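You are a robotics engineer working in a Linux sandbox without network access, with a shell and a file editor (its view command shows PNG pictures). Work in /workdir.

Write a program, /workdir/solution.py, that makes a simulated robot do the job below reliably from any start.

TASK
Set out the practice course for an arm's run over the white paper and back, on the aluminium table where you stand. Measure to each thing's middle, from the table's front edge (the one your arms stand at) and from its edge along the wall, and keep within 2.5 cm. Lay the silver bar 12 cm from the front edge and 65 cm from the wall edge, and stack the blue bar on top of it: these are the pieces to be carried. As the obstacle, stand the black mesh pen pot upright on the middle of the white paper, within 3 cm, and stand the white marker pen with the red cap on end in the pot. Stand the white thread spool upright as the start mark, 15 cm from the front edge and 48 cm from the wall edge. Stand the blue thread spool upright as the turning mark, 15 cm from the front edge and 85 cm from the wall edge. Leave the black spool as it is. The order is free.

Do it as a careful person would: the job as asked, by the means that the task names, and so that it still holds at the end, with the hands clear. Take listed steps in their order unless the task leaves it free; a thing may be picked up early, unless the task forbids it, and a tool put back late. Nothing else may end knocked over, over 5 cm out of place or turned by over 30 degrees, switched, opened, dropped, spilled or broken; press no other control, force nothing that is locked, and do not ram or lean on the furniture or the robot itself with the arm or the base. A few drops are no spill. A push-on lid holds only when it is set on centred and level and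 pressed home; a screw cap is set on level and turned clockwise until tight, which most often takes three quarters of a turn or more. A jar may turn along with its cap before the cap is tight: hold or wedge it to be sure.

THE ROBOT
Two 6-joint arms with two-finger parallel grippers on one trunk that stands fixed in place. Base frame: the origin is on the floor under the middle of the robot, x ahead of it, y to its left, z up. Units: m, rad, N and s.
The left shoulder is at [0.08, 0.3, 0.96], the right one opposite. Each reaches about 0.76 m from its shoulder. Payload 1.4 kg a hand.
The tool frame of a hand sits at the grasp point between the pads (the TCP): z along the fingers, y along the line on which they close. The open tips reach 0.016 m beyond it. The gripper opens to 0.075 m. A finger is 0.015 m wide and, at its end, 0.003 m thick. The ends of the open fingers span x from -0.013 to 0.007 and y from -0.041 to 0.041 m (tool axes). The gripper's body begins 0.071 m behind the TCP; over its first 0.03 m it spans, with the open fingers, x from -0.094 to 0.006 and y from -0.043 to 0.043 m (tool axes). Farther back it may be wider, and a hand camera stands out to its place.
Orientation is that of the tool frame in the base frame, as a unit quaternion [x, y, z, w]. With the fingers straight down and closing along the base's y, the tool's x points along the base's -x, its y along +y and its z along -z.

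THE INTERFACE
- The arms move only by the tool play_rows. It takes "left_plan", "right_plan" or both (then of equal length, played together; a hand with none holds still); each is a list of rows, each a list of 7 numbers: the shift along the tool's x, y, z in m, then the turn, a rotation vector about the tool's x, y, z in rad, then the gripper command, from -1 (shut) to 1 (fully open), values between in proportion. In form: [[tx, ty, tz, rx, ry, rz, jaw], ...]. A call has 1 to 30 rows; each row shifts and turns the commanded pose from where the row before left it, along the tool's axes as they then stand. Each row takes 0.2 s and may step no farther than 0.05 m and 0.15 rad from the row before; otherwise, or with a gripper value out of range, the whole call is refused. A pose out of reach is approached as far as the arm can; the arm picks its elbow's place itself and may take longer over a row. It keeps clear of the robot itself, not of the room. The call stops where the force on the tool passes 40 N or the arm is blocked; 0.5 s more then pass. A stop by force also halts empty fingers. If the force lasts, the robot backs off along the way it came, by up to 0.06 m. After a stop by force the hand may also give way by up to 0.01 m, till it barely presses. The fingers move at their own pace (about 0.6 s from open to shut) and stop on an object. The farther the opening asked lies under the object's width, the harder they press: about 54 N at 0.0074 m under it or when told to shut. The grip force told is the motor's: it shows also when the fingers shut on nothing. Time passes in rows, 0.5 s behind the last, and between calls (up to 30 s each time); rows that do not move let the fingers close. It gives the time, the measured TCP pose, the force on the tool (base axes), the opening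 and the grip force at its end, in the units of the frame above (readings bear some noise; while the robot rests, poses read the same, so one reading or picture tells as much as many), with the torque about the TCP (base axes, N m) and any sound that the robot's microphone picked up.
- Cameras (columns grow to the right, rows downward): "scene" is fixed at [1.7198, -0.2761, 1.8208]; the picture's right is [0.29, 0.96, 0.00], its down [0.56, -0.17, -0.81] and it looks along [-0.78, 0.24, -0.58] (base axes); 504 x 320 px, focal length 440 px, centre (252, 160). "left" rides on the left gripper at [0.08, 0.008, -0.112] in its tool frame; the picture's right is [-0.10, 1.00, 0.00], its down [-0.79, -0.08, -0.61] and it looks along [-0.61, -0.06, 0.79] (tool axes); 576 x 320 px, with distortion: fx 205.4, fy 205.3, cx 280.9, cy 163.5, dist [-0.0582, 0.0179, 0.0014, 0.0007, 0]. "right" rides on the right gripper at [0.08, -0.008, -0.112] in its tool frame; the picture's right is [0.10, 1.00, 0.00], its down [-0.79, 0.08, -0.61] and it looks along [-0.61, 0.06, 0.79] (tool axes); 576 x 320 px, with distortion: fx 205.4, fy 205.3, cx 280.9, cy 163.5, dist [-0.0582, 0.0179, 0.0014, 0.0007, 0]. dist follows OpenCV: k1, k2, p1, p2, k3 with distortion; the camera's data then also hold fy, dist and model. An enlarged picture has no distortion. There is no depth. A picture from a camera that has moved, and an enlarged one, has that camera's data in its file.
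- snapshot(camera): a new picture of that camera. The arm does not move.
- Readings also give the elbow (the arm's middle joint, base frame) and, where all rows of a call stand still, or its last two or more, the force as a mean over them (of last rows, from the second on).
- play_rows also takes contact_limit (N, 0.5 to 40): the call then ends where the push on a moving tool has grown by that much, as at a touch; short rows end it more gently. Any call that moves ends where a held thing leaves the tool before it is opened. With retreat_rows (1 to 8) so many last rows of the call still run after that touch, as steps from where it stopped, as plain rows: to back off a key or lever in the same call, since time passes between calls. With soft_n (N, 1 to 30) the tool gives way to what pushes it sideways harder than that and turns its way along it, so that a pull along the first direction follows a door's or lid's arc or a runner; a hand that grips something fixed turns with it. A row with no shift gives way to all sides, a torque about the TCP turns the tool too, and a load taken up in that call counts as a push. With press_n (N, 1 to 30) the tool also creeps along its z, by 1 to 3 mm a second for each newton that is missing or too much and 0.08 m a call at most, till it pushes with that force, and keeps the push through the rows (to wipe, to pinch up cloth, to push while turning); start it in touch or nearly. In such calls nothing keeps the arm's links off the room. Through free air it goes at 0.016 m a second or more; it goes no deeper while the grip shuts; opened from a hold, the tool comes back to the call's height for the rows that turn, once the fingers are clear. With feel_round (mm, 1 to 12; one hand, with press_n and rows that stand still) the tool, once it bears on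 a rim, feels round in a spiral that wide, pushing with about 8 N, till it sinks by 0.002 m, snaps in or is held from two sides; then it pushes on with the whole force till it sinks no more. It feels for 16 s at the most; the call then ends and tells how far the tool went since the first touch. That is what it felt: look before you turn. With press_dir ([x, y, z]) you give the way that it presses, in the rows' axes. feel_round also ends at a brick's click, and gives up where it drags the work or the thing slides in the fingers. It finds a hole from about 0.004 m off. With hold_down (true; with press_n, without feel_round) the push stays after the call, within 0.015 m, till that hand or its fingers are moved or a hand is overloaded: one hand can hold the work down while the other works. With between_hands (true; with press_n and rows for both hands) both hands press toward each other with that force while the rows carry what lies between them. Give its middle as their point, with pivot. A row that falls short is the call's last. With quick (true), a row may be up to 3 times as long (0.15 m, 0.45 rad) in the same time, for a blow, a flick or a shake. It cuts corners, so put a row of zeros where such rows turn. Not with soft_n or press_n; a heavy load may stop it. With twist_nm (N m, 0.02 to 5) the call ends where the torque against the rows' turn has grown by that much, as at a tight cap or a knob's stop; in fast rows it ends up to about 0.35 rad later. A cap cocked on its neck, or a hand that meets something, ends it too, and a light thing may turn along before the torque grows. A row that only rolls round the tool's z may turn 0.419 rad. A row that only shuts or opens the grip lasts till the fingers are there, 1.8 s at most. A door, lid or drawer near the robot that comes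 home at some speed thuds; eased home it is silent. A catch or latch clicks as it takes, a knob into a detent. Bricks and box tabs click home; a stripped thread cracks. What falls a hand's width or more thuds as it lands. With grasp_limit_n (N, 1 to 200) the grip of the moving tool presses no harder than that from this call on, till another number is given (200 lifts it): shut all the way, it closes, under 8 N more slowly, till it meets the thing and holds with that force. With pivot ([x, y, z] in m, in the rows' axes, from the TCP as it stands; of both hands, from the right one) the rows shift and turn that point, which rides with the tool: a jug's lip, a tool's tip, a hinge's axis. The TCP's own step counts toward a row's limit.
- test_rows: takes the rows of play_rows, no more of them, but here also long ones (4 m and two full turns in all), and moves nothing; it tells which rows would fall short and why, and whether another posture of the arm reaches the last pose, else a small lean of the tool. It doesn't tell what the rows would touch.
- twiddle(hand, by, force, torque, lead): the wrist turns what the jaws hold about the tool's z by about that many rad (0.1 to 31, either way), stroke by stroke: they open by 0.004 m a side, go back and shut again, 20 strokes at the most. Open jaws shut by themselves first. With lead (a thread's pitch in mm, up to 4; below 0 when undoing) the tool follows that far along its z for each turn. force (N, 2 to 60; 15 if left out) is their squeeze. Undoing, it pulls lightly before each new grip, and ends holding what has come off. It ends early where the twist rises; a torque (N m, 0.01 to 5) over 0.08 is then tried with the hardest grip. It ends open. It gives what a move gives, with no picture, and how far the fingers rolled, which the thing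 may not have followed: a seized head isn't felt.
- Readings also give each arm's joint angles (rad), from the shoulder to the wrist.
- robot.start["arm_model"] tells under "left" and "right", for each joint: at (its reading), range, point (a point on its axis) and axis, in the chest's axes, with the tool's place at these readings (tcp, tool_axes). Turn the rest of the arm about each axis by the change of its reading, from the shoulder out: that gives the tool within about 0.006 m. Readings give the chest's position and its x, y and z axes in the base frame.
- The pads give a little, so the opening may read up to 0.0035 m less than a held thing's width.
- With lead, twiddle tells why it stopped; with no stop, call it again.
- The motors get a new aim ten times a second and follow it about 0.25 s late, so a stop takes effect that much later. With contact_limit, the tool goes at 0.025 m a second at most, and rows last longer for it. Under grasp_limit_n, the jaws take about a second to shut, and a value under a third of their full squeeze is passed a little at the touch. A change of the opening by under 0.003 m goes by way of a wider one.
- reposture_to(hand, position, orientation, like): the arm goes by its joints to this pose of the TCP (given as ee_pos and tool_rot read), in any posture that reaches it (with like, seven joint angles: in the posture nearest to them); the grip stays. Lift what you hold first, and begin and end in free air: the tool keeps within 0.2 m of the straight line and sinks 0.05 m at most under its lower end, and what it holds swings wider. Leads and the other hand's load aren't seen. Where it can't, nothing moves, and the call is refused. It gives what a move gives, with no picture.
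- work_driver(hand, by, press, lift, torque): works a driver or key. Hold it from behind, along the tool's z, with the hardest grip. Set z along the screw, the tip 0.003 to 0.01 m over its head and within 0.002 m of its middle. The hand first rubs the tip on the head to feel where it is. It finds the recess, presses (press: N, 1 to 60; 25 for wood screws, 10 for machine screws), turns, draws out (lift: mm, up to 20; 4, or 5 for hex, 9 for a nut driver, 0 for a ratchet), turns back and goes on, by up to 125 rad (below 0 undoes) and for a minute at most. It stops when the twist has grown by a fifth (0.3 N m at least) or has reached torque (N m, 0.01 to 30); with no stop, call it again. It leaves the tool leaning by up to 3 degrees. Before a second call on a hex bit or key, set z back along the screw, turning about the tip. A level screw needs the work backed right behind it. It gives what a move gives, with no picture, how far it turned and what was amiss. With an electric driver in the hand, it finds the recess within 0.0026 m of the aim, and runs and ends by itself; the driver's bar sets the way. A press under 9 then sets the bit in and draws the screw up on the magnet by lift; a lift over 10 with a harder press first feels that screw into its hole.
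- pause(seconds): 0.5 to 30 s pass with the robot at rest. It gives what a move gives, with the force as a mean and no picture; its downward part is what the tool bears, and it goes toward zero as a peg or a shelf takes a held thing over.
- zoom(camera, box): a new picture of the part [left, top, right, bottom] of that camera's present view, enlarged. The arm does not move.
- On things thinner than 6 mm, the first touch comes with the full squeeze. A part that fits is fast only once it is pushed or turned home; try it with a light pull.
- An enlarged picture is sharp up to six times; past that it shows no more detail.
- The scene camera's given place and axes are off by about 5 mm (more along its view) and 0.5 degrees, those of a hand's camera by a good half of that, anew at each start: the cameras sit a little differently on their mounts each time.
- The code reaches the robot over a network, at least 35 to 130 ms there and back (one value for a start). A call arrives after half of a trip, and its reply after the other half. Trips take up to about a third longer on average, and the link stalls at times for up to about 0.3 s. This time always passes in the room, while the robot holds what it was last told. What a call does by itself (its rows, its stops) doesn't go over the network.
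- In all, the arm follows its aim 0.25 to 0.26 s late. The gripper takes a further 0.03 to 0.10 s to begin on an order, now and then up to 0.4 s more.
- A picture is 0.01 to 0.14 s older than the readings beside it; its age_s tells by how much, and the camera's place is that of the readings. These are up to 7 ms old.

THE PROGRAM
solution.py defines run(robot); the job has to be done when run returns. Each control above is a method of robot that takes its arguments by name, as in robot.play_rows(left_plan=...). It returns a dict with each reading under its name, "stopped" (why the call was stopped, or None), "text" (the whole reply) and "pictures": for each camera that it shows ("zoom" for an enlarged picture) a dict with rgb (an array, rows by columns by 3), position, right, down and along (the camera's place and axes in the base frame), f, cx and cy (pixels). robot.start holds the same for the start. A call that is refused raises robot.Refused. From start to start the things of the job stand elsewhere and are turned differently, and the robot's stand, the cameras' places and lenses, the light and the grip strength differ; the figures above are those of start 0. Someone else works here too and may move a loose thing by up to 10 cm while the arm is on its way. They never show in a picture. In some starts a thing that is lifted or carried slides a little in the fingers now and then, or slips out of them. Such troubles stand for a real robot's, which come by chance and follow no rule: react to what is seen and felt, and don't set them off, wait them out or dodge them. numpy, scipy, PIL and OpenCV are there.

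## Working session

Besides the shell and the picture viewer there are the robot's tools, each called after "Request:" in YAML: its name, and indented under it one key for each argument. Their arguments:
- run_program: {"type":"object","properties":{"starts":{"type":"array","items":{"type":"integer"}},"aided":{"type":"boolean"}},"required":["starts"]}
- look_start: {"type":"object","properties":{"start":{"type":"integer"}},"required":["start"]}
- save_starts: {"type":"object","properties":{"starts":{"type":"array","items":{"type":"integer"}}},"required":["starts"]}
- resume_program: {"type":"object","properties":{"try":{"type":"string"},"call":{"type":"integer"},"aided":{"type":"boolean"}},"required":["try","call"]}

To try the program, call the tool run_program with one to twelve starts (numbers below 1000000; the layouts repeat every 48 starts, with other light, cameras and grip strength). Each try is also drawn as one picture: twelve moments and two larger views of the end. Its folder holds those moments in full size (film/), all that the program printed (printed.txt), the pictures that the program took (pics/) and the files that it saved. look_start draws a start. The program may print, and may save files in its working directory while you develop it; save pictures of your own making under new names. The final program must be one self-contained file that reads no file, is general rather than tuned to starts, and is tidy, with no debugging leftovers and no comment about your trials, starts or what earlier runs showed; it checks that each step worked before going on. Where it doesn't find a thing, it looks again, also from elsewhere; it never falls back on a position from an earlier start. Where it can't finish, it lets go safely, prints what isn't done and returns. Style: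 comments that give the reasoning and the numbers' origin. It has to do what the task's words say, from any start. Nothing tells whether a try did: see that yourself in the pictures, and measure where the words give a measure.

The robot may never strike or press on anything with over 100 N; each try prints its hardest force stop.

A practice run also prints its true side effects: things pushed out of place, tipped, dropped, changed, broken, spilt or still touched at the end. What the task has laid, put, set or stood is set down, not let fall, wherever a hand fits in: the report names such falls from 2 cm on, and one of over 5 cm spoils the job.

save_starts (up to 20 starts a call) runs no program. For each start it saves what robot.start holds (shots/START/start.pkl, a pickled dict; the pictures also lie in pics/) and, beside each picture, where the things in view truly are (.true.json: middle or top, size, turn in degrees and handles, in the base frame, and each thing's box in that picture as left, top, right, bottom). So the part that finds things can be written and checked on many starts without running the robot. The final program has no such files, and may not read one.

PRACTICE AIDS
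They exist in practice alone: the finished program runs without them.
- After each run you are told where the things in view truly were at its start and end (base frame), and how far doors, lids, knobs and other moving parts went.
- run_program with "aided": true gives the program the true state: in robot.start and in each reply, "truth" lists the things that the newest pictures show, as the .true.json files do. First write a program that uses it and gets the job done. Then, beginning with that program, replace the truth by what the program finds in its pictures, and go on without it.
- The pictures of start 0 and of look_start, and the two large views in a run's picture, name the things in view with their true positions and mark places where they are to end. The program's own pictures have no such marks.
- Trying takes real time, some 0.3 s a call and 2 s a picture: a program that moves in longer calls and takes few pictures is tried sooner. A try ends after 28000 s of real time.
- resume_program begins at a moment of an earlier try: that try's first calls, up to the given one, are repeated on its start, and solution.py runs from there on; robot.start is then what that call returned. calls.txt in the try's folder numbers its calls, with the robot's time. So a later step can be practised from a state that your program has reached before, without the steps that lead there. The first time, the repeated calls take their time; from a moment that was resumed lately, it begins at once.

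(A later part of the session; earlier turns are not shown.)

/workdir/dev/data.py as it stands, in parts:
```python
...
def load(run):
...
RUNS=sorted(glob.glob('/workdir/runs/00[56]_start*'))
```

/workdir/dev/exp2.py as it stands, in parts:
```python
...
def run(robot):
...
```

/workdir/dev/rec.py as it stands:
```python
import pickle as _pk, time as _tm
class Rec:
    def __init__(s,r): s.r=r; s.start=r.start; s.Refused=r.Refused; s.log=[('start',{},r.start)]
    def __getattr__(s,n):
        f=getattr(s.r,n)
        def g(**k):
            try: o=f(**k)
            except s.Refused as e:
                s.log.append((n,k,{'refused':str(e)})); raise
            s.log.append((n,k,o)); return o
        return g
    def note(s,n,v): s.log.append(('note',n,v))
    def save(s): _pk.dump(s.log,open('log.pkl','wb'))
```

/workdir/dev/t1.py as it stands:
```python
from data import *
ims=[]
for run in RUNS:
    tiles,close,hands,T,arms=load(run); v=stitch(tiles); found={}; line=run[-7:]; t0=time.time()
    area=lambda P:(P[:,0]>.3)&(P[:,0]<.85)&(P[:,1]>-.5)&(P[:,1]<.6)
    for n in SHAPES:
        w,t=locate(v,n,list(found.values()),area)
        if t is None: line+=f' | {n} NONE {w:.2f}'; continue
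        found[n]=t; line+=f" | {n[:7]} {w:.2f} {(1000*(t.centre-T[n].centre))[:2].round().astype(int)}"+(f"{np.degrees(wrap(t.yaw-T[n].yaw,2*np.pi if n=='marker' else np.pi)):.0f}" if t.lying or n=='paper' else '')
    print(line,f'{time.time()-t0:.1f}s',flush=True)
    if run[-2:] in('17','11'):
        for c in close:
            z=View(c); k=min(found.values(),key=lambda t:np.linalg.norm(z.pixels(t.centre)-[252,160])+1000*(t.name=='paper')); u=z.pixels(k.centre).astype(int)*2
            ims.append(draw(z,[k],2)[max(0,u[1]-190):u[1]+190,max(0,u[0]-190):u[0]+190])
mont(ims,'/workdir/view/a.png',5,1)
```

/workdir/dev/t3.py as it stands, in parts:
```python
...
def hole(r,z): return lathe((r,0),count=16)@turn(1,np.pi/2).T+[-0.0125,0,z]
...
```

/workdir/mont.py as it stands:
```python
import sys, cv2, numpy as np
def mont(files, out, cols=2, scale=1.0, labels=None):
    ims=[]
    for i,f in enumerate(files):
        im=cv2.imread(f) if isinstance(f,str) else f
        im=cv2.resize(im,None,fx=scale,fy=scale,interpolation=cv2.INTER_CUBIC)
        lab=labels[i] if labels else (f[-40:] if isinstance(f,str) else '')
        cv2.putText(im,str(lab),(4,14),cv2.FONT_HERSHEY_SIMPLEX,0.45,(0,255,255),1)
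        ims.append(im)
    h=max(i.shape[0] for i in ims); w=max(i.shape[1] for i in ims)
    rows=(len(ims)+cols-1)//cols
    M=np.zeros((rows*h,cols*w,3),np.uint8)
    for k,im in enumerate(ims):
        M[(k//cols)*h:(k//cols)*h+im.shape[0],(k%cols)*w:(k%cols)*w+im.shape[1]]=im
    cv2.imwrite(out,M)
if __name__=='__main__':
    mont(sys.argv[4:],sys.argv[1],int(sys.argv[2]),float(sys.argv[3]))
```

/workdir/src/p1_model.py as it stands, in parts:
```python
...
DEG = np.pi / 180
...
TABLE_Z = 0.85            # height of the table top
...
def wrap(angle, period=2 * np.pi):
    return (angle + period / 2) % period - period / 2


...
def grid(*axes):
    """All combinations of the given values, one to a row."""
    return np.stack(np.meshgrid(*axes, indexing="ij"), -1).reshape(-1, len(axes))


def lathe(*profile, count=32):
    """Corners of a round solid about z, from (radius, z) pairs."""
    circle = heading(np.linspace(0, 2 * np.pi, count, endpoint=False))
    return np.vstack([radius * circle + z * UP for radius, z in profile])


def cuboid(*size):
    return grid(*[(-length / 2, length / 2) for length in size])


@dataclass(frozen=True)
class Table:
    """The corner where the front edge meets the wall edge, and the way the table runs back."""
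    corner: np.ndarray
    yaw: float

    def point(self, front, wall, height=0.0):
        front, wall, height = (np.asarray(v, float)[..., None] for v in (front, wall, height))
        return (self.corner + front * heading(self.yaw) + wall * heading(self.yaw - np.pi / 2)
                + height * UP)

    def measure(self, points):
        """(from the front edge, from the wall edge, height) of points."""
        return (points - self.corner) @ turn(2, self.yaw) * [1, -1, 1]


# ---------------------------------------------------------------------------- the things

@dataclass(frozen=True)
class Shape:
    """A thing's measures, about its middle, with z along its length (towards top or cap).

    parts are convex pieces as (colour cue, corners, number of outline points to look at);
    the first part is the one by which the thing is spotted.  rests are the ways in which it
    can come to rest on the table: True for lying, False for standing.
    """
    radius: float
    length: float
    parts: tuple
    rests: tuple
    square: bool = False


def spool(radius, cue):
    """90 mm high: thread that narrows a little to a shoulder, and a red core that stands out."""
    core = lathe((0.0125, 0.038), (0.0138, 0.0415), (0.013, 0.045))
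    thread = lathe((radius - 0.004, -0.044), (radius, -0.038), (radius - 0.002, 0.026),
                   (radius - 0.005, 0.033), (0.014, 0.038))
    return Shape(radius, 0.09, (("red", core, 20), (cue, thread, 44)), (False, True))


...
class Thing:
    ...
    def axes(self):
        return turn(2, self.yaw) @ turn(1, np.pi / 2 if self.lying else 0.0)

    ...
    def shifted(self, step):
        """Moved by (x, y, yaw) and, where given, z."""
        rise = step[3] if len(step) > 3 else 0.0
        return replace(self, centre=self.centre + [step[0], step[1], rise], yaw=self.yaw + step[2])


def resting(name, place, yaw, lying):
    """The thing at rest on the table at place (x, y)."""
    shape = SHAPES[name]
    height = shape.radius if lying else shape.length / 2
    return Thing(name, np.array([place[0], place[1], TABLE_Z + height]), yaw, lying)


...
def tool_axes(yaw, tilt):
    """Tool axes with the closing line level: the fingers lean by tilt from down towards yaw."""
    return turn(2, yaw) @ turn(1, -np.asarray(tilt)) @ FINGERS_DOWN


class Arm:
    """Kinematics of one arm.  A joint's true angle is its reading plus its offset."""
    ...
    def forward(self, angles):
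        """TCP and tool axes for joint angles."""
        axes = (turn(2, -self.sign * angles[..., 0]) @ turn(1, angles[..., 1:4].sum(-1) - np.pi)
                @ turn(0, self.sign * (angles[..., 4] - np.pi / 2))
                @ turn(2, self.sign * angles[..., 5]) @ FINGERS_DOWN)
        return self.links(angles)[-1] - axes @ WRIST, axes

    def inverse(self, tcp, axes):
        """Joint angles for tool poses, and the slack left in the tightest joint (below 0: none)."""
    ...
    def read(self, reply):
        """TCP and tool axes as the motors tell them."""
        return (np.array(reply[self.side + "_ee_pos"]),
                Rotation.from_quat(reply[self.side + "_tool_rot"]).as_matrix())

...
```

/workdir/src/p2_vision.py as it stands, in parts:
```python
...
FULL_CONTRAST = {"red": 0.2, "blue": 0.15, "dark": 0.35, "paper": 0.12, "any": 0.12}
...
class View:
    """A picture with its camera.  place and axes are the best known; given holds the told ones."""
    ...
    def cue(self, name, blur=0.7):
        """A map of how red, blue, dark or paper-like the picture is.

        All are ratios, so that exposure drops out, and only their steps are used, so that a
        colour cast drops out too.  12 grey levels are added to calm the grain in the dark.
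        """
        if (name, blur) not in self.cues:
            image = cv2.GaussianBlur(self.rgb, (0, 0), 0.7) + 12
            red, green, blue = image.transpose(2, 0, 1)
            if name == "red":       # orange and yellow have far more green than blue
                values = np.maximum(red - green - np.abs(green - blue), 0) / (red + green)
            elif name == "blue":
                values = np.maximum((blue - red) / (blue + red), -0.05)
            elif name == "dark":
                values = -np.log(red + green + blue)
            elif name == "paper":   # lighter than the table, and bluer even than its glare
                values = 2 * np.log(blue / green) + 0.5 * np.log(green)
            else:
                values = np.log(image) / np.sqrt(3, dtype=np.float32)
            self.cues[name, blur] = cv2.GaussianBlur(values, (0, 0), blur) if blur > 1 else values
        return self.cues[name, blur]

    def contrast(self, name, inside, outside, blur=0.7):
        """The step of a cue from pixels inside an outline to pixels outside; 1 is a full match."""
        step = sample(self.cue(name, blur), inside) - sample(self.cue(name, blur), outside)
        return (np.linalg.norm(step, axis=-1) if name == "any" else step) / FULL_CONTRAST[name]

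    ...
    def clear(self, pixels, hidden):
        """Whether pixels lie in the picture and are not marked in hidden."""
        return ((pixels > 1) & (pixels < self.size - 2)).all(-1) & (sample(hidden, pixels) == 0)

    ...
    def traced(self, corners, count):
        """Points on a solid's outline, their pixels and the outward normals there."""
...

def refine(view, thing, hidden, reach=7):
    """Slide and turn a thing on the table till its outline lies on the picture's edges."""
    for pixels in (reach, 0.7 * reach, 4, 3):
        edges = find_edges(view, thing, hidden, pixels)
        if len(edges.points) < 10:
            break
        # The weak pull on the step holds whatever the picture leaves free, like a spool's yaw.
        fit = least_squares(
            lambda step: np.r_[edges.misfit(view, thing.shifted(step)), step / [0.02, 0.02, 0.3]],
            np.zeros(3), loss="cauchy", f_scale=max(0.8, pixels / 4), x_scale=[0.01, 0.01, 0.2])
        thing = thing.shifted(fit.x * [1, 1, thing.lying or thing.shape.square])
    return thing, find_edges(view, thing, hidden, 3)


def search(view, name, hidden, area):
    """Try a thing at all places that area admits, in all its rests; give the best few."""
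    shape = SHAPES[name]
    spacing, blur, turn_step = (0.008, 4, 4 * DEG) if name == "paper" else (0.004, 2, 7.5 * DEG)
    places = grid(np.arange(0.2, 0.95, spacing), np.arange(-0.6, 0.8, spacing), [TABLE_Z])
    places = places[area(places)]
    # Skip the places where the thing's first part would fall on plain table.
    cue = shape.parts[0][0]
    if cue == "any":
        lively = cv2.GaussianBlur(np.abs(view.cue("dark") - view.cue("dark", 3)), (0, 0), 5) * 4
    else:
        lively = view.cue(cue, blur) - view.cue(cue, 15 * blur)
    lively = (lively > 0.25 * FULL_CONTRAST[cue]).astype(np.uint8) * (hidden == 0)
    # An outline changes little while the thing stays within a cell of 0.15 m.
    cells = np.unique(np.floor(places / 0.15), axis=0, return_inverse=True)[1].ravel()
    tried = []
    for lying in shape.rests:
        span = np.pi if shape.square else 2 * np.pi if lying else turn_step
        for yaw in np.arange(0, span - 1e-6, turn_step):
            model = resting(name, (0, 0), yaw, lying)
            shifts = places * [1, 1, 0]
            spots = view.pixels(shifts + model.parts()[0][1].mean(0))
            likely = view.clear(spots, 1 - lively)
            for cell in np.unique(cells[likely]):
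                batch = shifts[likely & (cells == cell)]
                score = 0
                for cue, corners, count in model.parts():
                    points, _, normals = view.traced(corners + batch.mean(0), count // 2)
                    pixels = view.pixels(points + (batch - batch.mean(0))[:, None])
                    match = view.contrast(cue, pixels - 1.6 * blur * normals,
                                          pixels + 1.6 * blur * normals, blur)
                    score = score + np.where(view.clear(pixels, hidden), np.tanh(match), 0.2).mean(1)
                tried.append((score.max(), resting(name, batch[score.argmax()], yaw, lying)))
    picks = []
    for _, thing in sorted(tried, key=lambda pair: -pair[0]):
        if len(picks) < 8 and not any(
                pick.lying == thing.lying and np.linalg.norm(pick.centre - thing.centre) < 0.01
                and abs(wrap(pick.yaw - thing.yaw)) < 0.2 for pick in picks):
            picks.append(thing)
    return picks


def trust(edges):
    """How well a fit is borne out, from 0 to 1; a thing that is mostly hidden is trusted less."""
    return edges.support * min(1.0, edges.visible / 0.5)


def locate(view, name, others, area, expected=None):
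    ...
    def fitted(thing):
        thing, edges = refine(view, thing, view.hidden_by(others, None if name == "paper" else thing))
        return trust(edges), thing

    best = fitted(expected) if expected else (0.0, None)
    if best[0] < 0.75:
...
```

View /workdir/view/a.png

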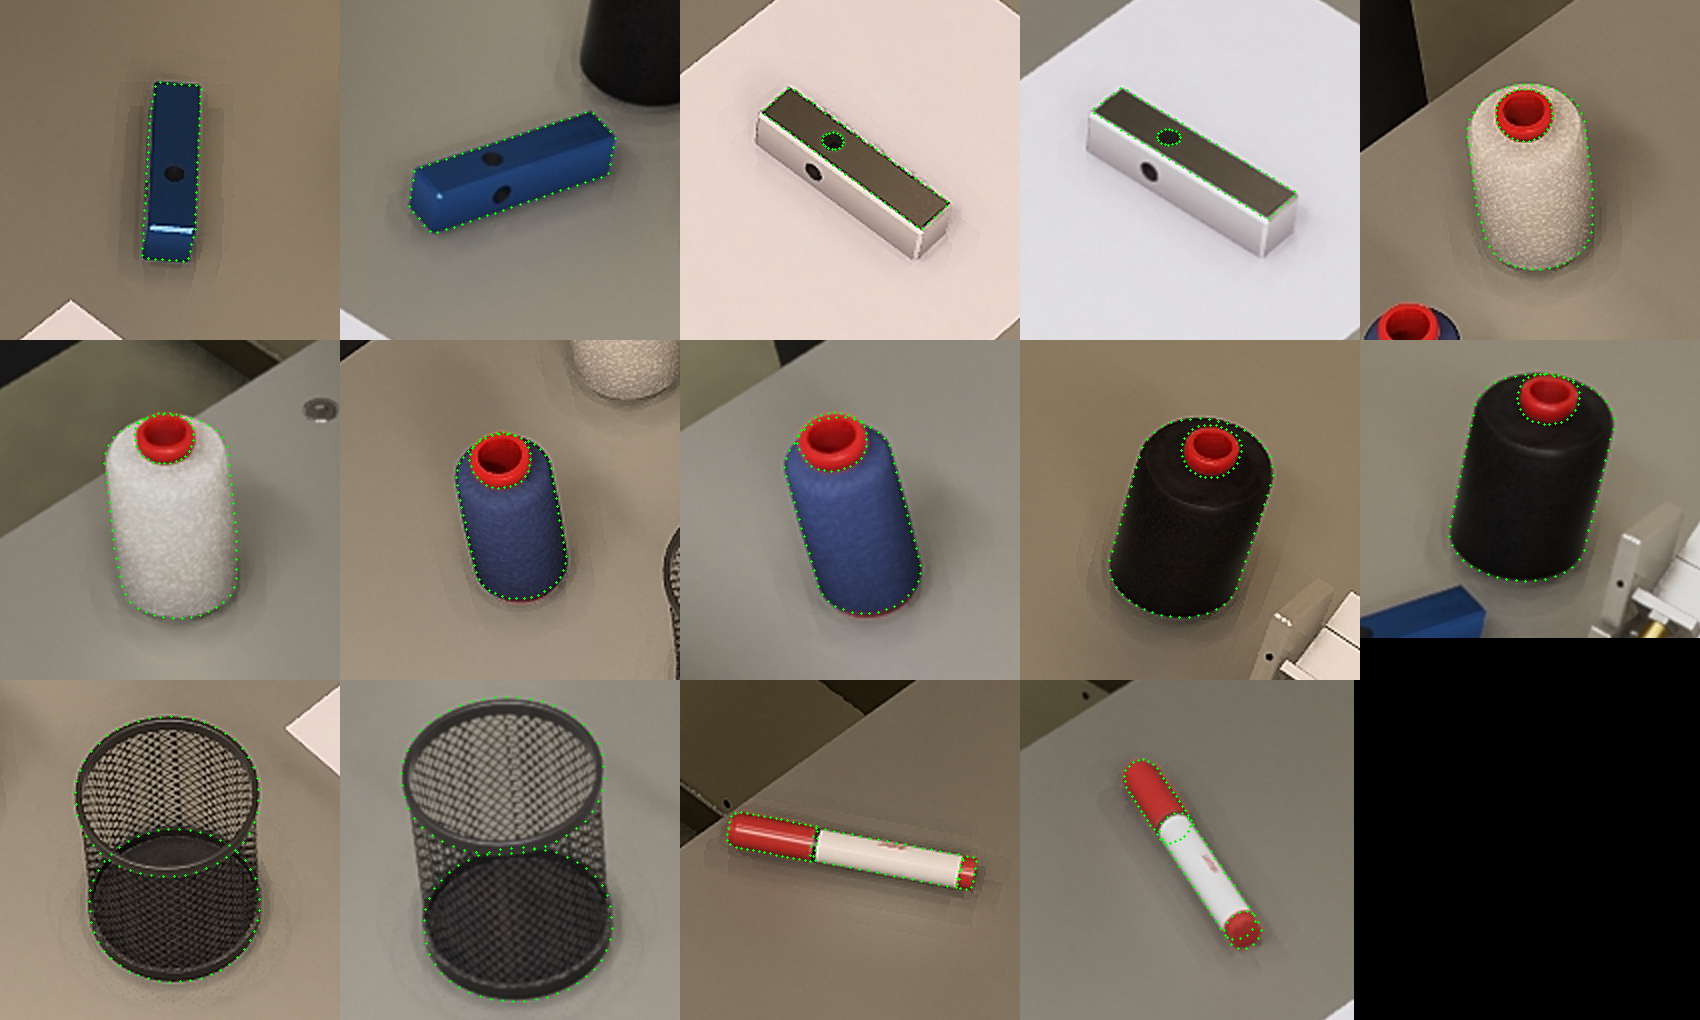

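```bash
cd /workdir && python3 - <<'E'
s=open('src/p1_model.py').read()
a=s.index('@dataclass(frozen=True)\nclass Shape'); b=s.index('@dataclass(frozen=True)\nclass Thing')
s=s[:a]+'''@dataclass(frozen=True)
class Shape:
    """A thing's measures, about its middle, with z along its length (towards top or cap).

    parts are convex pieces as (colour cue, corners, number of outline points to look at);
    the first part is the one by which the thing is spotted.  rests are the ways in which it
    can come to rest on the table: True for lying, False for standing.  period is the turn
    after which it looks the same again.
    """
    radius: float
    length: float
    parts: tuple
    rests: tuple
    period: float = 2 * np.pi


def spool(radius, cue):
    """90 mm high: thread with a rounded foot and a shoulder, and a red core that stands out."""
    core = lathe((0.0125, 0.037), (0.0138, 0.042), (0.013, 0.045))
    thread = lathe((radius - 0.002, -0.042), (radius, -0.038), (radius - 0.0003, 0.031),
                   (0.016, 0.0385))
    return Shape(radius, 0.09, (("red", core, 20), (cue, thread, 44)), (False, True))


# All measures are taken from enlarged pictures.  The bars have 2 mm chamfers and a cross hole.
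BAR = np.vstack([cuboid(*(np.array([0.021, 0.021, 0.101]) + 0.004 * axis)) for axis in np.eye(3)])
BAR_TOP = grid([-0.0125], (-0.0108, 0.0108), (-0.051, 0.051))
BAR_HOLE = lathe((0.005, 0.0), count=16)[:, ::-1] + [-0.0125, 0, 0.014]
SHAPES = {
    "paper": Shape(0.177, 0.0, (("paper", cuboid(0.216, 0.279, 0.0), 80),), (False,), np.pi),
    "black spool": spool(0.0355, "dark"),
    "blue spool": spool(0.0225, "blue"),
    "blue bar": Shape(0.0125, 0.105, (("blue", BAR, 48),), (True,), np.pi),
    "marker": Shape(0.009, 0.135, (
        ("red", lathe((0.0092, 0.021), (0.0092, 0.0626), (0.0079, 0.0675)), 24),
        ("red", lathe((0.0083, -0.0675), (0.0083, -0.06)), 10),
        ("any", lathe((0.0084, -0.06), (0.0084, 0.021)), 28)), (True,)),
    "white spool": spool(0.0285, "any"),
    "pot": Shape(0.04, 0.098, (
        ("dark", lathe((0.04, -0.049), (0.04, -0.0405)), 36),
        ("dark", lathe((0.0405, 0.0425), (0.0405, 0.049)), 36)), (False, True)),
    # Bare metal mirrors the room, so its faces have no colour of their own; only its hole has.
    "silver bar": Shape(0.0125, 0.105, (("dark", BAR_HOLE, 12), ("any", BAR_TOP, 36),
                                        ("any", BAR, 40)), (True,)),
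}


'''+s[b:]
open('src/p1_model.py','w').write(s)
s=open('src/p2_vision.py').read()
s=s.replace('''        thing = thing.shifted(fit.x * [1, 1, thing.lying or thing.shape.square])''','''        thing = thing.shifted(fit.x)''')
a=s.index('def search('); b=s.index('def trust(')
s=s[:a]+'''def search(view, name, hidden, area):
    """Try a thing at all places that area admits, in all its rests; give the best few."""
    shape = SHAPES[name]
    spacing, blur, turn_step = (0.008, 4, 4 * DEG) if name == "paper" else (0.004, 1.5, 7.5 * DEG)
    places = grid(np.arange(0.2, 0.95, spacing), np.arange(-0.6, 0.8, spacing), [TABLE_Z])
    places = places[area(places)]
    # Skip the places where the thing's first part would not stand out from its surroundings.
    cue, spot = shape.parts[0][:2]
    width = np.sort(np.ptp(spot, axis=0))[1] * view.focal[0] / np.linalg.norm(
        places.mean(0) - view.place)
    lively = view.cue(cue, round(width / 5, 1)) - view.cue(cue, round(width, 1))
    lively = (lively > 0.25 * FULL_CONTRAST[cue]).astype(np.uint8) * (hidden == 0)
    # An outline changes little while the thing stays within a cell of 0.2 m.
    cells = np.floor(places / 0.2).astype(int) @ [1, 100, 0]
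    shifts, tried = places * [1, 1, 0], []
    for lying in shape.rests:
        for yaw in np.arange(0, shape.period, turn_step) if lying or name == "paper" else [0.0]:
            parts = resting(name, (0, 0), yaw, lying).parts()
            likely = view.clear(view.pixels(shifts + parts[0][1].mean(0)), 1 - lively)
            for cell in np.unique(cells[likely]):
                batch = shifts[likely & (cells == cell)]
                score = 0
                for cue, corners, count in parts:
                    points, _, normals = view.traced(corners + batch.mean(0), count // 2)
                    pixels = view.pixels(points + (batch - batch.mean(0))[:, None])
                    match = view.contrast(cue, pixels - 1.6 * blur * normals,
                                          pixels + 1.6 * blur * normals, blur)
                    score = score + np.where(view.clear(pixels, hidden), np.tanh(match), 0.2).mean(1)
                tried.append((score.max(), resting(name, batch[score.argmax()], yaw, lying)))
    picks = []
    for _, thing in sorted(tried, key=lambda pair: -pair[0]):
        if len(picks) < 8 and not any(
                pick.lying == thing.lying and np.linalg.norm(pick.centre - thing.centre) < 0.01
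                and abs(wrap(pick.yaw - thing.yaw)) < 0.2 for pick in picks):
            picks.append(thing)
    return picks


'''+s[b:]
s=s.replace('''            self.cues[name, blur] = cv2.GaussianBlur(values, (0, 0), blur) if blur > 1 else values
        return self.cues[name, blur]''','''            self.cues[name, blur] = values
        return self.cues[name, blur]''')
s=s.replace('''        if (name, blur) not in self.cues:
            image =''','''        if (name, blur) not in self.cues and blur > 0.7:
            self.cues[name, blur] = cv2.GaussianBlur(self.cue(name), (0, 0), blur)
        elif (name, blur) not in self.cues:
            image =''')
open('src/p2_vision.py','w').write(s)
E
cd dev && sed -i 's/area=lambda P:.*/area=lambda P:(P[:,0]>.3)\&(P[:,0]<.85)\&(P[:,1]>-.5)\&(P[:,1]<.6)\&~((T["table"].measure(P)[:,0]>.38)\&(T["table"].measure(P)[:,1]<.345))/' t1.py && python3 - <<'E'
s=open('t1.py').read(); s=s[:s.index("    if run[-2:] in")]
s=s.replace("for n in SHAPES:\n","for n in SHAPES:\n        t1=time.time()\n").replace("found[n]=t; line+=","found[n]=t; tt[n]=tt.get(n,0)+time.time()-t1; line+=").replace("ims=[]","tt={}")+"print(tt)\n"
open('t1.py','w').write(s)
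E
OMP_NUM_THREADS=1 python3 t1.py
```

```text
_start1 | paper 1.00 [ 1 -1]0 | black s 1.00 [-2  3] | blue sp 0.92 [ 2 -2] | blue ba 0.98 [0 1]-1 | marker 1.00 [-1 -1]-0 | white s 0.95 [ 1 -2] | pot 0.82 [ 2 -2] | silver  0.97 [1 0]-0 14.7s
start12 | paper 0.80 [-17  -7]2 | black s 0.88 [-22  -4] | blue sp 0.92 [-19 -13] | blue ba 1.00 [-19  -5]1 | marker 0.77 [-21 -10]-0 | white s 0.94 [-23 -11] | pot 1.00 [-16  -9] | silver  0.91 [-17  -7]1 14.7s
start21 | paper 1.00 [9 5]0 | black s 0.78 [8 4] | blue sp 0.97 [9 4] | blue ba 1.00 [8 4]-0 | marker 0.99 [9 2]-0 | white s 0.94 [8 3] | pot 0.88 [9 5] | silver  0.98 [9 5]-0 13.3s
_start3 | paper 1.00 [-8  2]-0 | black s 0.88 [-7  4] | blue sp 1.00 [-8  2] | blue ba 1.00 [-7  4]-0 | marker 0.92 [-9  3]-1 | white s 0.95 [-8  3] | pot 0.83 [-8  2] | silver  0.97 [-8  3]-1 14.0s
start11 | paper 1.00 [ 5 -4]-0 | black s 0.88 [ 8 -3] | blue sp 0.91 [ 3 -1] | blue ba 1.00 [ 8 -4]0 | marker 1.00 [ 7 -3]-1 | white s 0.92 [ 5 -1] | pot 0.81 [ 4 -3] | silver  0.99 [ 5 -4]-1 13.5s
start16 | paper 0.69 [-15  11]0 | black s 0.80 [-19  13] | blue sp 0.92 [-19   4] | blue ba 1.00 [-20  12]0 | marker 0.89 [-19   8]-0 | white s 0.89 [-19   7] | pot 0.93 [-15   8] | silver  0.84 [-17   9]-1 17.5s
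start17 | paper 0.91 [ 2 -1]1 | black s 0.86 [1 1] | blue sp 0.90 [ 0 -5] | blue ba 1.00 [ 3 -1]-0 | marker 0.80 [ 1 -1]-1 | white s 0.97 [-1 -3] | pot 0.99 [ 2 -3] | silver  0.95 [ 3 -2]-0 15.5s
start20 | paper 1.00 [ 3 -1]1 | black s 1.00 [-1  2] | blue sp 0.90 [ 5 -2] | blue ba 1.00 [1 1]0 | marker 0.88 [ 3 -3]-1 | white s 0.98 [ 4 -3] | pot 0.82 [ 6 -2] | silver  0.97 [3 0]0 15.2s
start23 | paper 1.00 [-6  6]0 | black s 0.72 [-9  7] | blue sp 0.91 [-8  2] | blue ba 1.00 [-8  7]-0 | marker 0.80 [-12   5]0 | white s 0.93 [-8  4] | pot 1.00 [-6  4] | silver  0.89 [-7  5]0 12.9s
start31 | paper 1.00 [-13  -2]-0 | black s 0.90 [-12  -1] | blue sp 0.92 [-21  -3] | blue ba 1.00 [-13  -2]-1 | marker 0.85 [-14  -2]-0 | white s 1.00 [-22  -1] | pot 0.97 [-15  -2] | silver  0.97 [-14  -2]-1 16.3s
_start7 | paper NONE 0.51 | black s 0.78 [-35   3]73 | blue sp 0.91 [-35 -16] | blue ba 0.69 [-23  -5]-1 | marker 0.86 [-26  -6]-1 | white s 0.90 [-35 -11] | pot 1.00 [-29 -11] | silver  0.98 [-24  -7]-1 13.4s
_start8 | paper 1.00 [-16  -1]0 | black s 0.90 [-19   0] | blue sp 0.90 [-11  -1] | blue ba 1.00 [-17  -1]1 | marker 0.89 [-15  -3]-0 | white s 0.98 [-15  -1] | pot 0.86 [-13   0] | silver  0.89 [-15  -1]-0 14.8s
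{'paper': 37.20863389968872, 'black spool': 15.554780006408691, 'blue spool': 13.664198160171509, 'blue bar': 6.475727796554565, 'marker': 12.704499006271362, 'white spool': 11.234045028686523, 'pot': 39.76994800567627, 'silver bar': 36.14611530303955}
```

```bash
cd /workdir && python3 - <<'E'
s=open('src/p2_vision.py').read()
s=s.replace('''                    score = score + np.where(view.clear(pixels, hidden), np.tanh(match), 0.2).mean(1)''','''                    match = np.tanh(match) + 0.1 * match.clip(0, 4)
                    score = score + np.where(view.clear(pixels, hidden), match, 0.2).mean(1)''')
s=s.replace("def refine(view, thing, hidden, reach=7):","def refine(view, thing, hidden, reach=9):")
s=s.replace('''        return trust(edges), thing

    best''','''        # Seen from one side only, a half-hidden standing thing can pass for a toppled one.
        return trust(edges) - 0.1 * (thing.lying != thing.shape.rests[0]), thing

    best''')
open('src/p2_vision.py','w').write(s)
E
cat > dev/exp3.py <<'E'
VIEWS={'left':[(.30,.50,1.03,45,15),(.38,.25,1.04,-15,15),(.46,.30,1.03,-70,15),(.53,.18,1.03,-15,40),(.44,.05,1.03,35,15),(.40,.05,1.03,-35,25),(.168,.468,1.03,57,15)],
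 'right':[(.36,-.27,1.04,10,15),(.44,-.33,1.03,65,15),(.52,-.15,1.03,20,40),(.42,-.02,1.03,-30,15),(.38,-.08,1.03,30,22),(.168,-.468,1.03,-57,15)]}
def go(r,arm,x,y,z,yaw,tilt):
    p=np.array([x,y,z]); R=tool_axes(yaw*DEG,tilt*DEG); q,sl=arm.inverse(p,R)
    if sl<0: print('no ik',x,y,z,yaw,tilt,sl); return False
    try: r.reposture_to(hand=arm.side,position=p.tolist(),orientation=Rotation.from_matrix(R).as_quat().tolist(),like=np.insert(q,2,0).tolist())
    except r.Refused as e: print('refused',e); return False
    return True
def tiles(camera):
    view=View(camera)
    points=grid(np.arange(0.25,0.92,0.03),np.arange(-0.52,0.86,0.03),(TABLE_Z,TABLE_Z+0.12))
    pixels=view.pixels(points); pixels=pixels[view.clear(pixels,view.blind)]
    depth=np.mean((points-view.place)@view.axes[:,2])
    size=view.size/min(6,depth/view.focal[0]/0.0014)
    low,high=pixels.min(0),pixels.max(0)
    counts=np.ceil((high-low-0.12*size)/(0.88*size)).astype(int)
    starts=grid(*[np.linspace(low[i],high[i]-size[i],counts[i]) for i in (0,1)]).clip(0,view.size-size)
    return [[*map(float,a),*map(float,a+size)] for a in starts if ((pixels>a+0.06*size)&(pixels<a+0.94*size)).all(1).any()]
def run(robot):
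    r=Rec(robot); arms={s:Arm(s,robot.start['arm_model'][s]) for s in('left','right')}
    try:
        up=[[0.01,0,-0.036,0,0,0,1]]*4
        r.play_rows(left_plan=up,right_plan=up)
        go(r,arms['right'],*VIEWS['right'][-1])
        for side,lst in VIEWS.items():
            for i,a in enumerate(lst):
                if go(r,arms[side],*a) and i<len(lst)-1: r.snapshot(camera=side)
        o=r.snapshot(camera='scene')
        for b in tiles(o['pictures']['scene']): r.note('tile',None); r.zoom(camera='scene',box=b)
    finally: r.save()
E
cat src/p1_model.py src/p2_vision.py dev/rec.py dev/exp3.py > solution.py && cd dev && python3 - <<'E'
from data import *
exec(open('exp3.py').read())
_,_,_,T,arms=load(RUNS[0])
for s,l in VIEWS.items():
    for x,y,z,a,t in l:
        p=np.array([x,y,z]);R=tool_axes(a*DEG,t*DEG);q,sl=arms[s].inverse(p,R); P,RR=arms[s].forward(q); print(s,q,sl.round(2),abs(P-p).max().round(5),abs(RR-R).max().round(5))
for i in list(range(14))+list(range(15,32)):
    print(len(tiles(pickle.load(open(f'../shots/{i}/start.pkl','rb'))['pictures']['scene'])),end=' ')
E
```

```text
left [-0.695  0.098  1.511  1.272  1.594  0.088] 0.26 0.0 0.0
left [ 0.155  0.152  1.408  1.321  1.543 -0.103] 0.22 0.0 0.0
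left [-0.001  0.549  0.896  1.606  1.325 -1.212] -0.07 0.0 0.0
left [ 0.248  0.367  1.301  0.775  1.562 -0.011] 0.76 0.0 0.0
left [0.583 0.935 0.24  1.868 1.814 1.182] -0.33 0.01016 0.0
left [0.636 0.37  1.2   1.136 1.581 0.023] 0.4 0.0 0.0
left [-0.999 -0.324  1.882  1.322  1.57  -0.004] 0.21 0.0 0.0
right [ 0.1    0.064  1.507  1.31   1.551 -0.072] 0.23 0.0 0.0
right [-0.08   0.447  1.051  1.55   1.326 -1.203] -0.01 0.0 0.0
right [ 0.309  0.362  1.308  0.774  1.545 -0.031] 0.76 0.0 0.0
right [0.662 0.936 0.24  1.865 1.813 1.174] -0.33 0.01014 0.0
right [0.607 0.281 1.307 1.17  1.602 0.077] 0.37 0.0 0.0
right [-0.999 -0.324  1.882  1.322  1.57  -0.004] 0.21 0.0 0.0
6 9 9 6 12 8 6 6 9 6 8 6 6 9 12 9 6 6 6 9 9 6 6 6 6 9 9 9 9 6 6 
```

```bash
cd /workdir/dev && python3 - <<'E'
s=open('exp3.py').read()
s=s.replace("(.46,.30,1.03,-70,15)","(.43,.30,1.03,-60,25)").replace("(.44,.05,1.03,35,15)","(.39,.13,1.03,30,25)").replace("(.44,-.33,1.03,65,15)","(.43,-.32,1.03,57,25)").replace("(.42,-.02,1.03,-30,15)","(.38,-.10,1.03,-25,25)")
open('exp3.py','w').write(s)
from data import *
exec(open('exp3.py').read())
_,_,_,T,arms=load(RUNS[0]); print(arms['left'].limits.T)
for s,l in VIEWS.items():
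    for x,y,z,a,t in l:
        p=np.array([x,y,z]);R=tool_axes(a*DEG,t*DEG);q,sl=arms[s].inverse(p,R); print(s,q,sl.round(2))
E
cd ..; cat src/p1_model.py src/p2_vision.py dev/rec.py dev/exp3.py > solution.py
```

```text
[[-2.583 -1.536  0.035 -1.536  0.035 -2.059]
 [ 3.019  2.059  3.054  1.536  3.107  2.059]]
left [-0.695  0.098  1.511  1.272  1.594  0.088] 0.26
left [ 0.155  0.152  1.408  1.321  1.543 -0.103] 0.22
left [-0.074  0.292  1.284  1.367  1.18  -1.082] 0.17
left [ 0.248  0.367  1.301  0.775  1.562 -0.011] 0.76
left [0.548 0.285 1.294 1.343 1.951 1.029] 0.19
left [0.636 0.37  1.2   1.136 1.581 0.023] 0.4
left [-0.999 -0.324  1.882  1.322  1.57  -0.004] 0.21
right [ 0.1    0.064  1.507  1.31   1.551 -0.072] 0.23
right [-0.128  0.294  1.28   1.368  1.18  -1.083] 0.17
right [ 0.309  0.362  1.308  0.774  1.545 -0.031] 0.76
right [0.629 0.31  1.261 1.349 1.95  1.023] 0.19
right [0.607 0.281 1.307 1.17  1.602 0.077] 0.37
right [-0.999 -0.324  1.882  1.322  1.57  -0.004] 0.21
```

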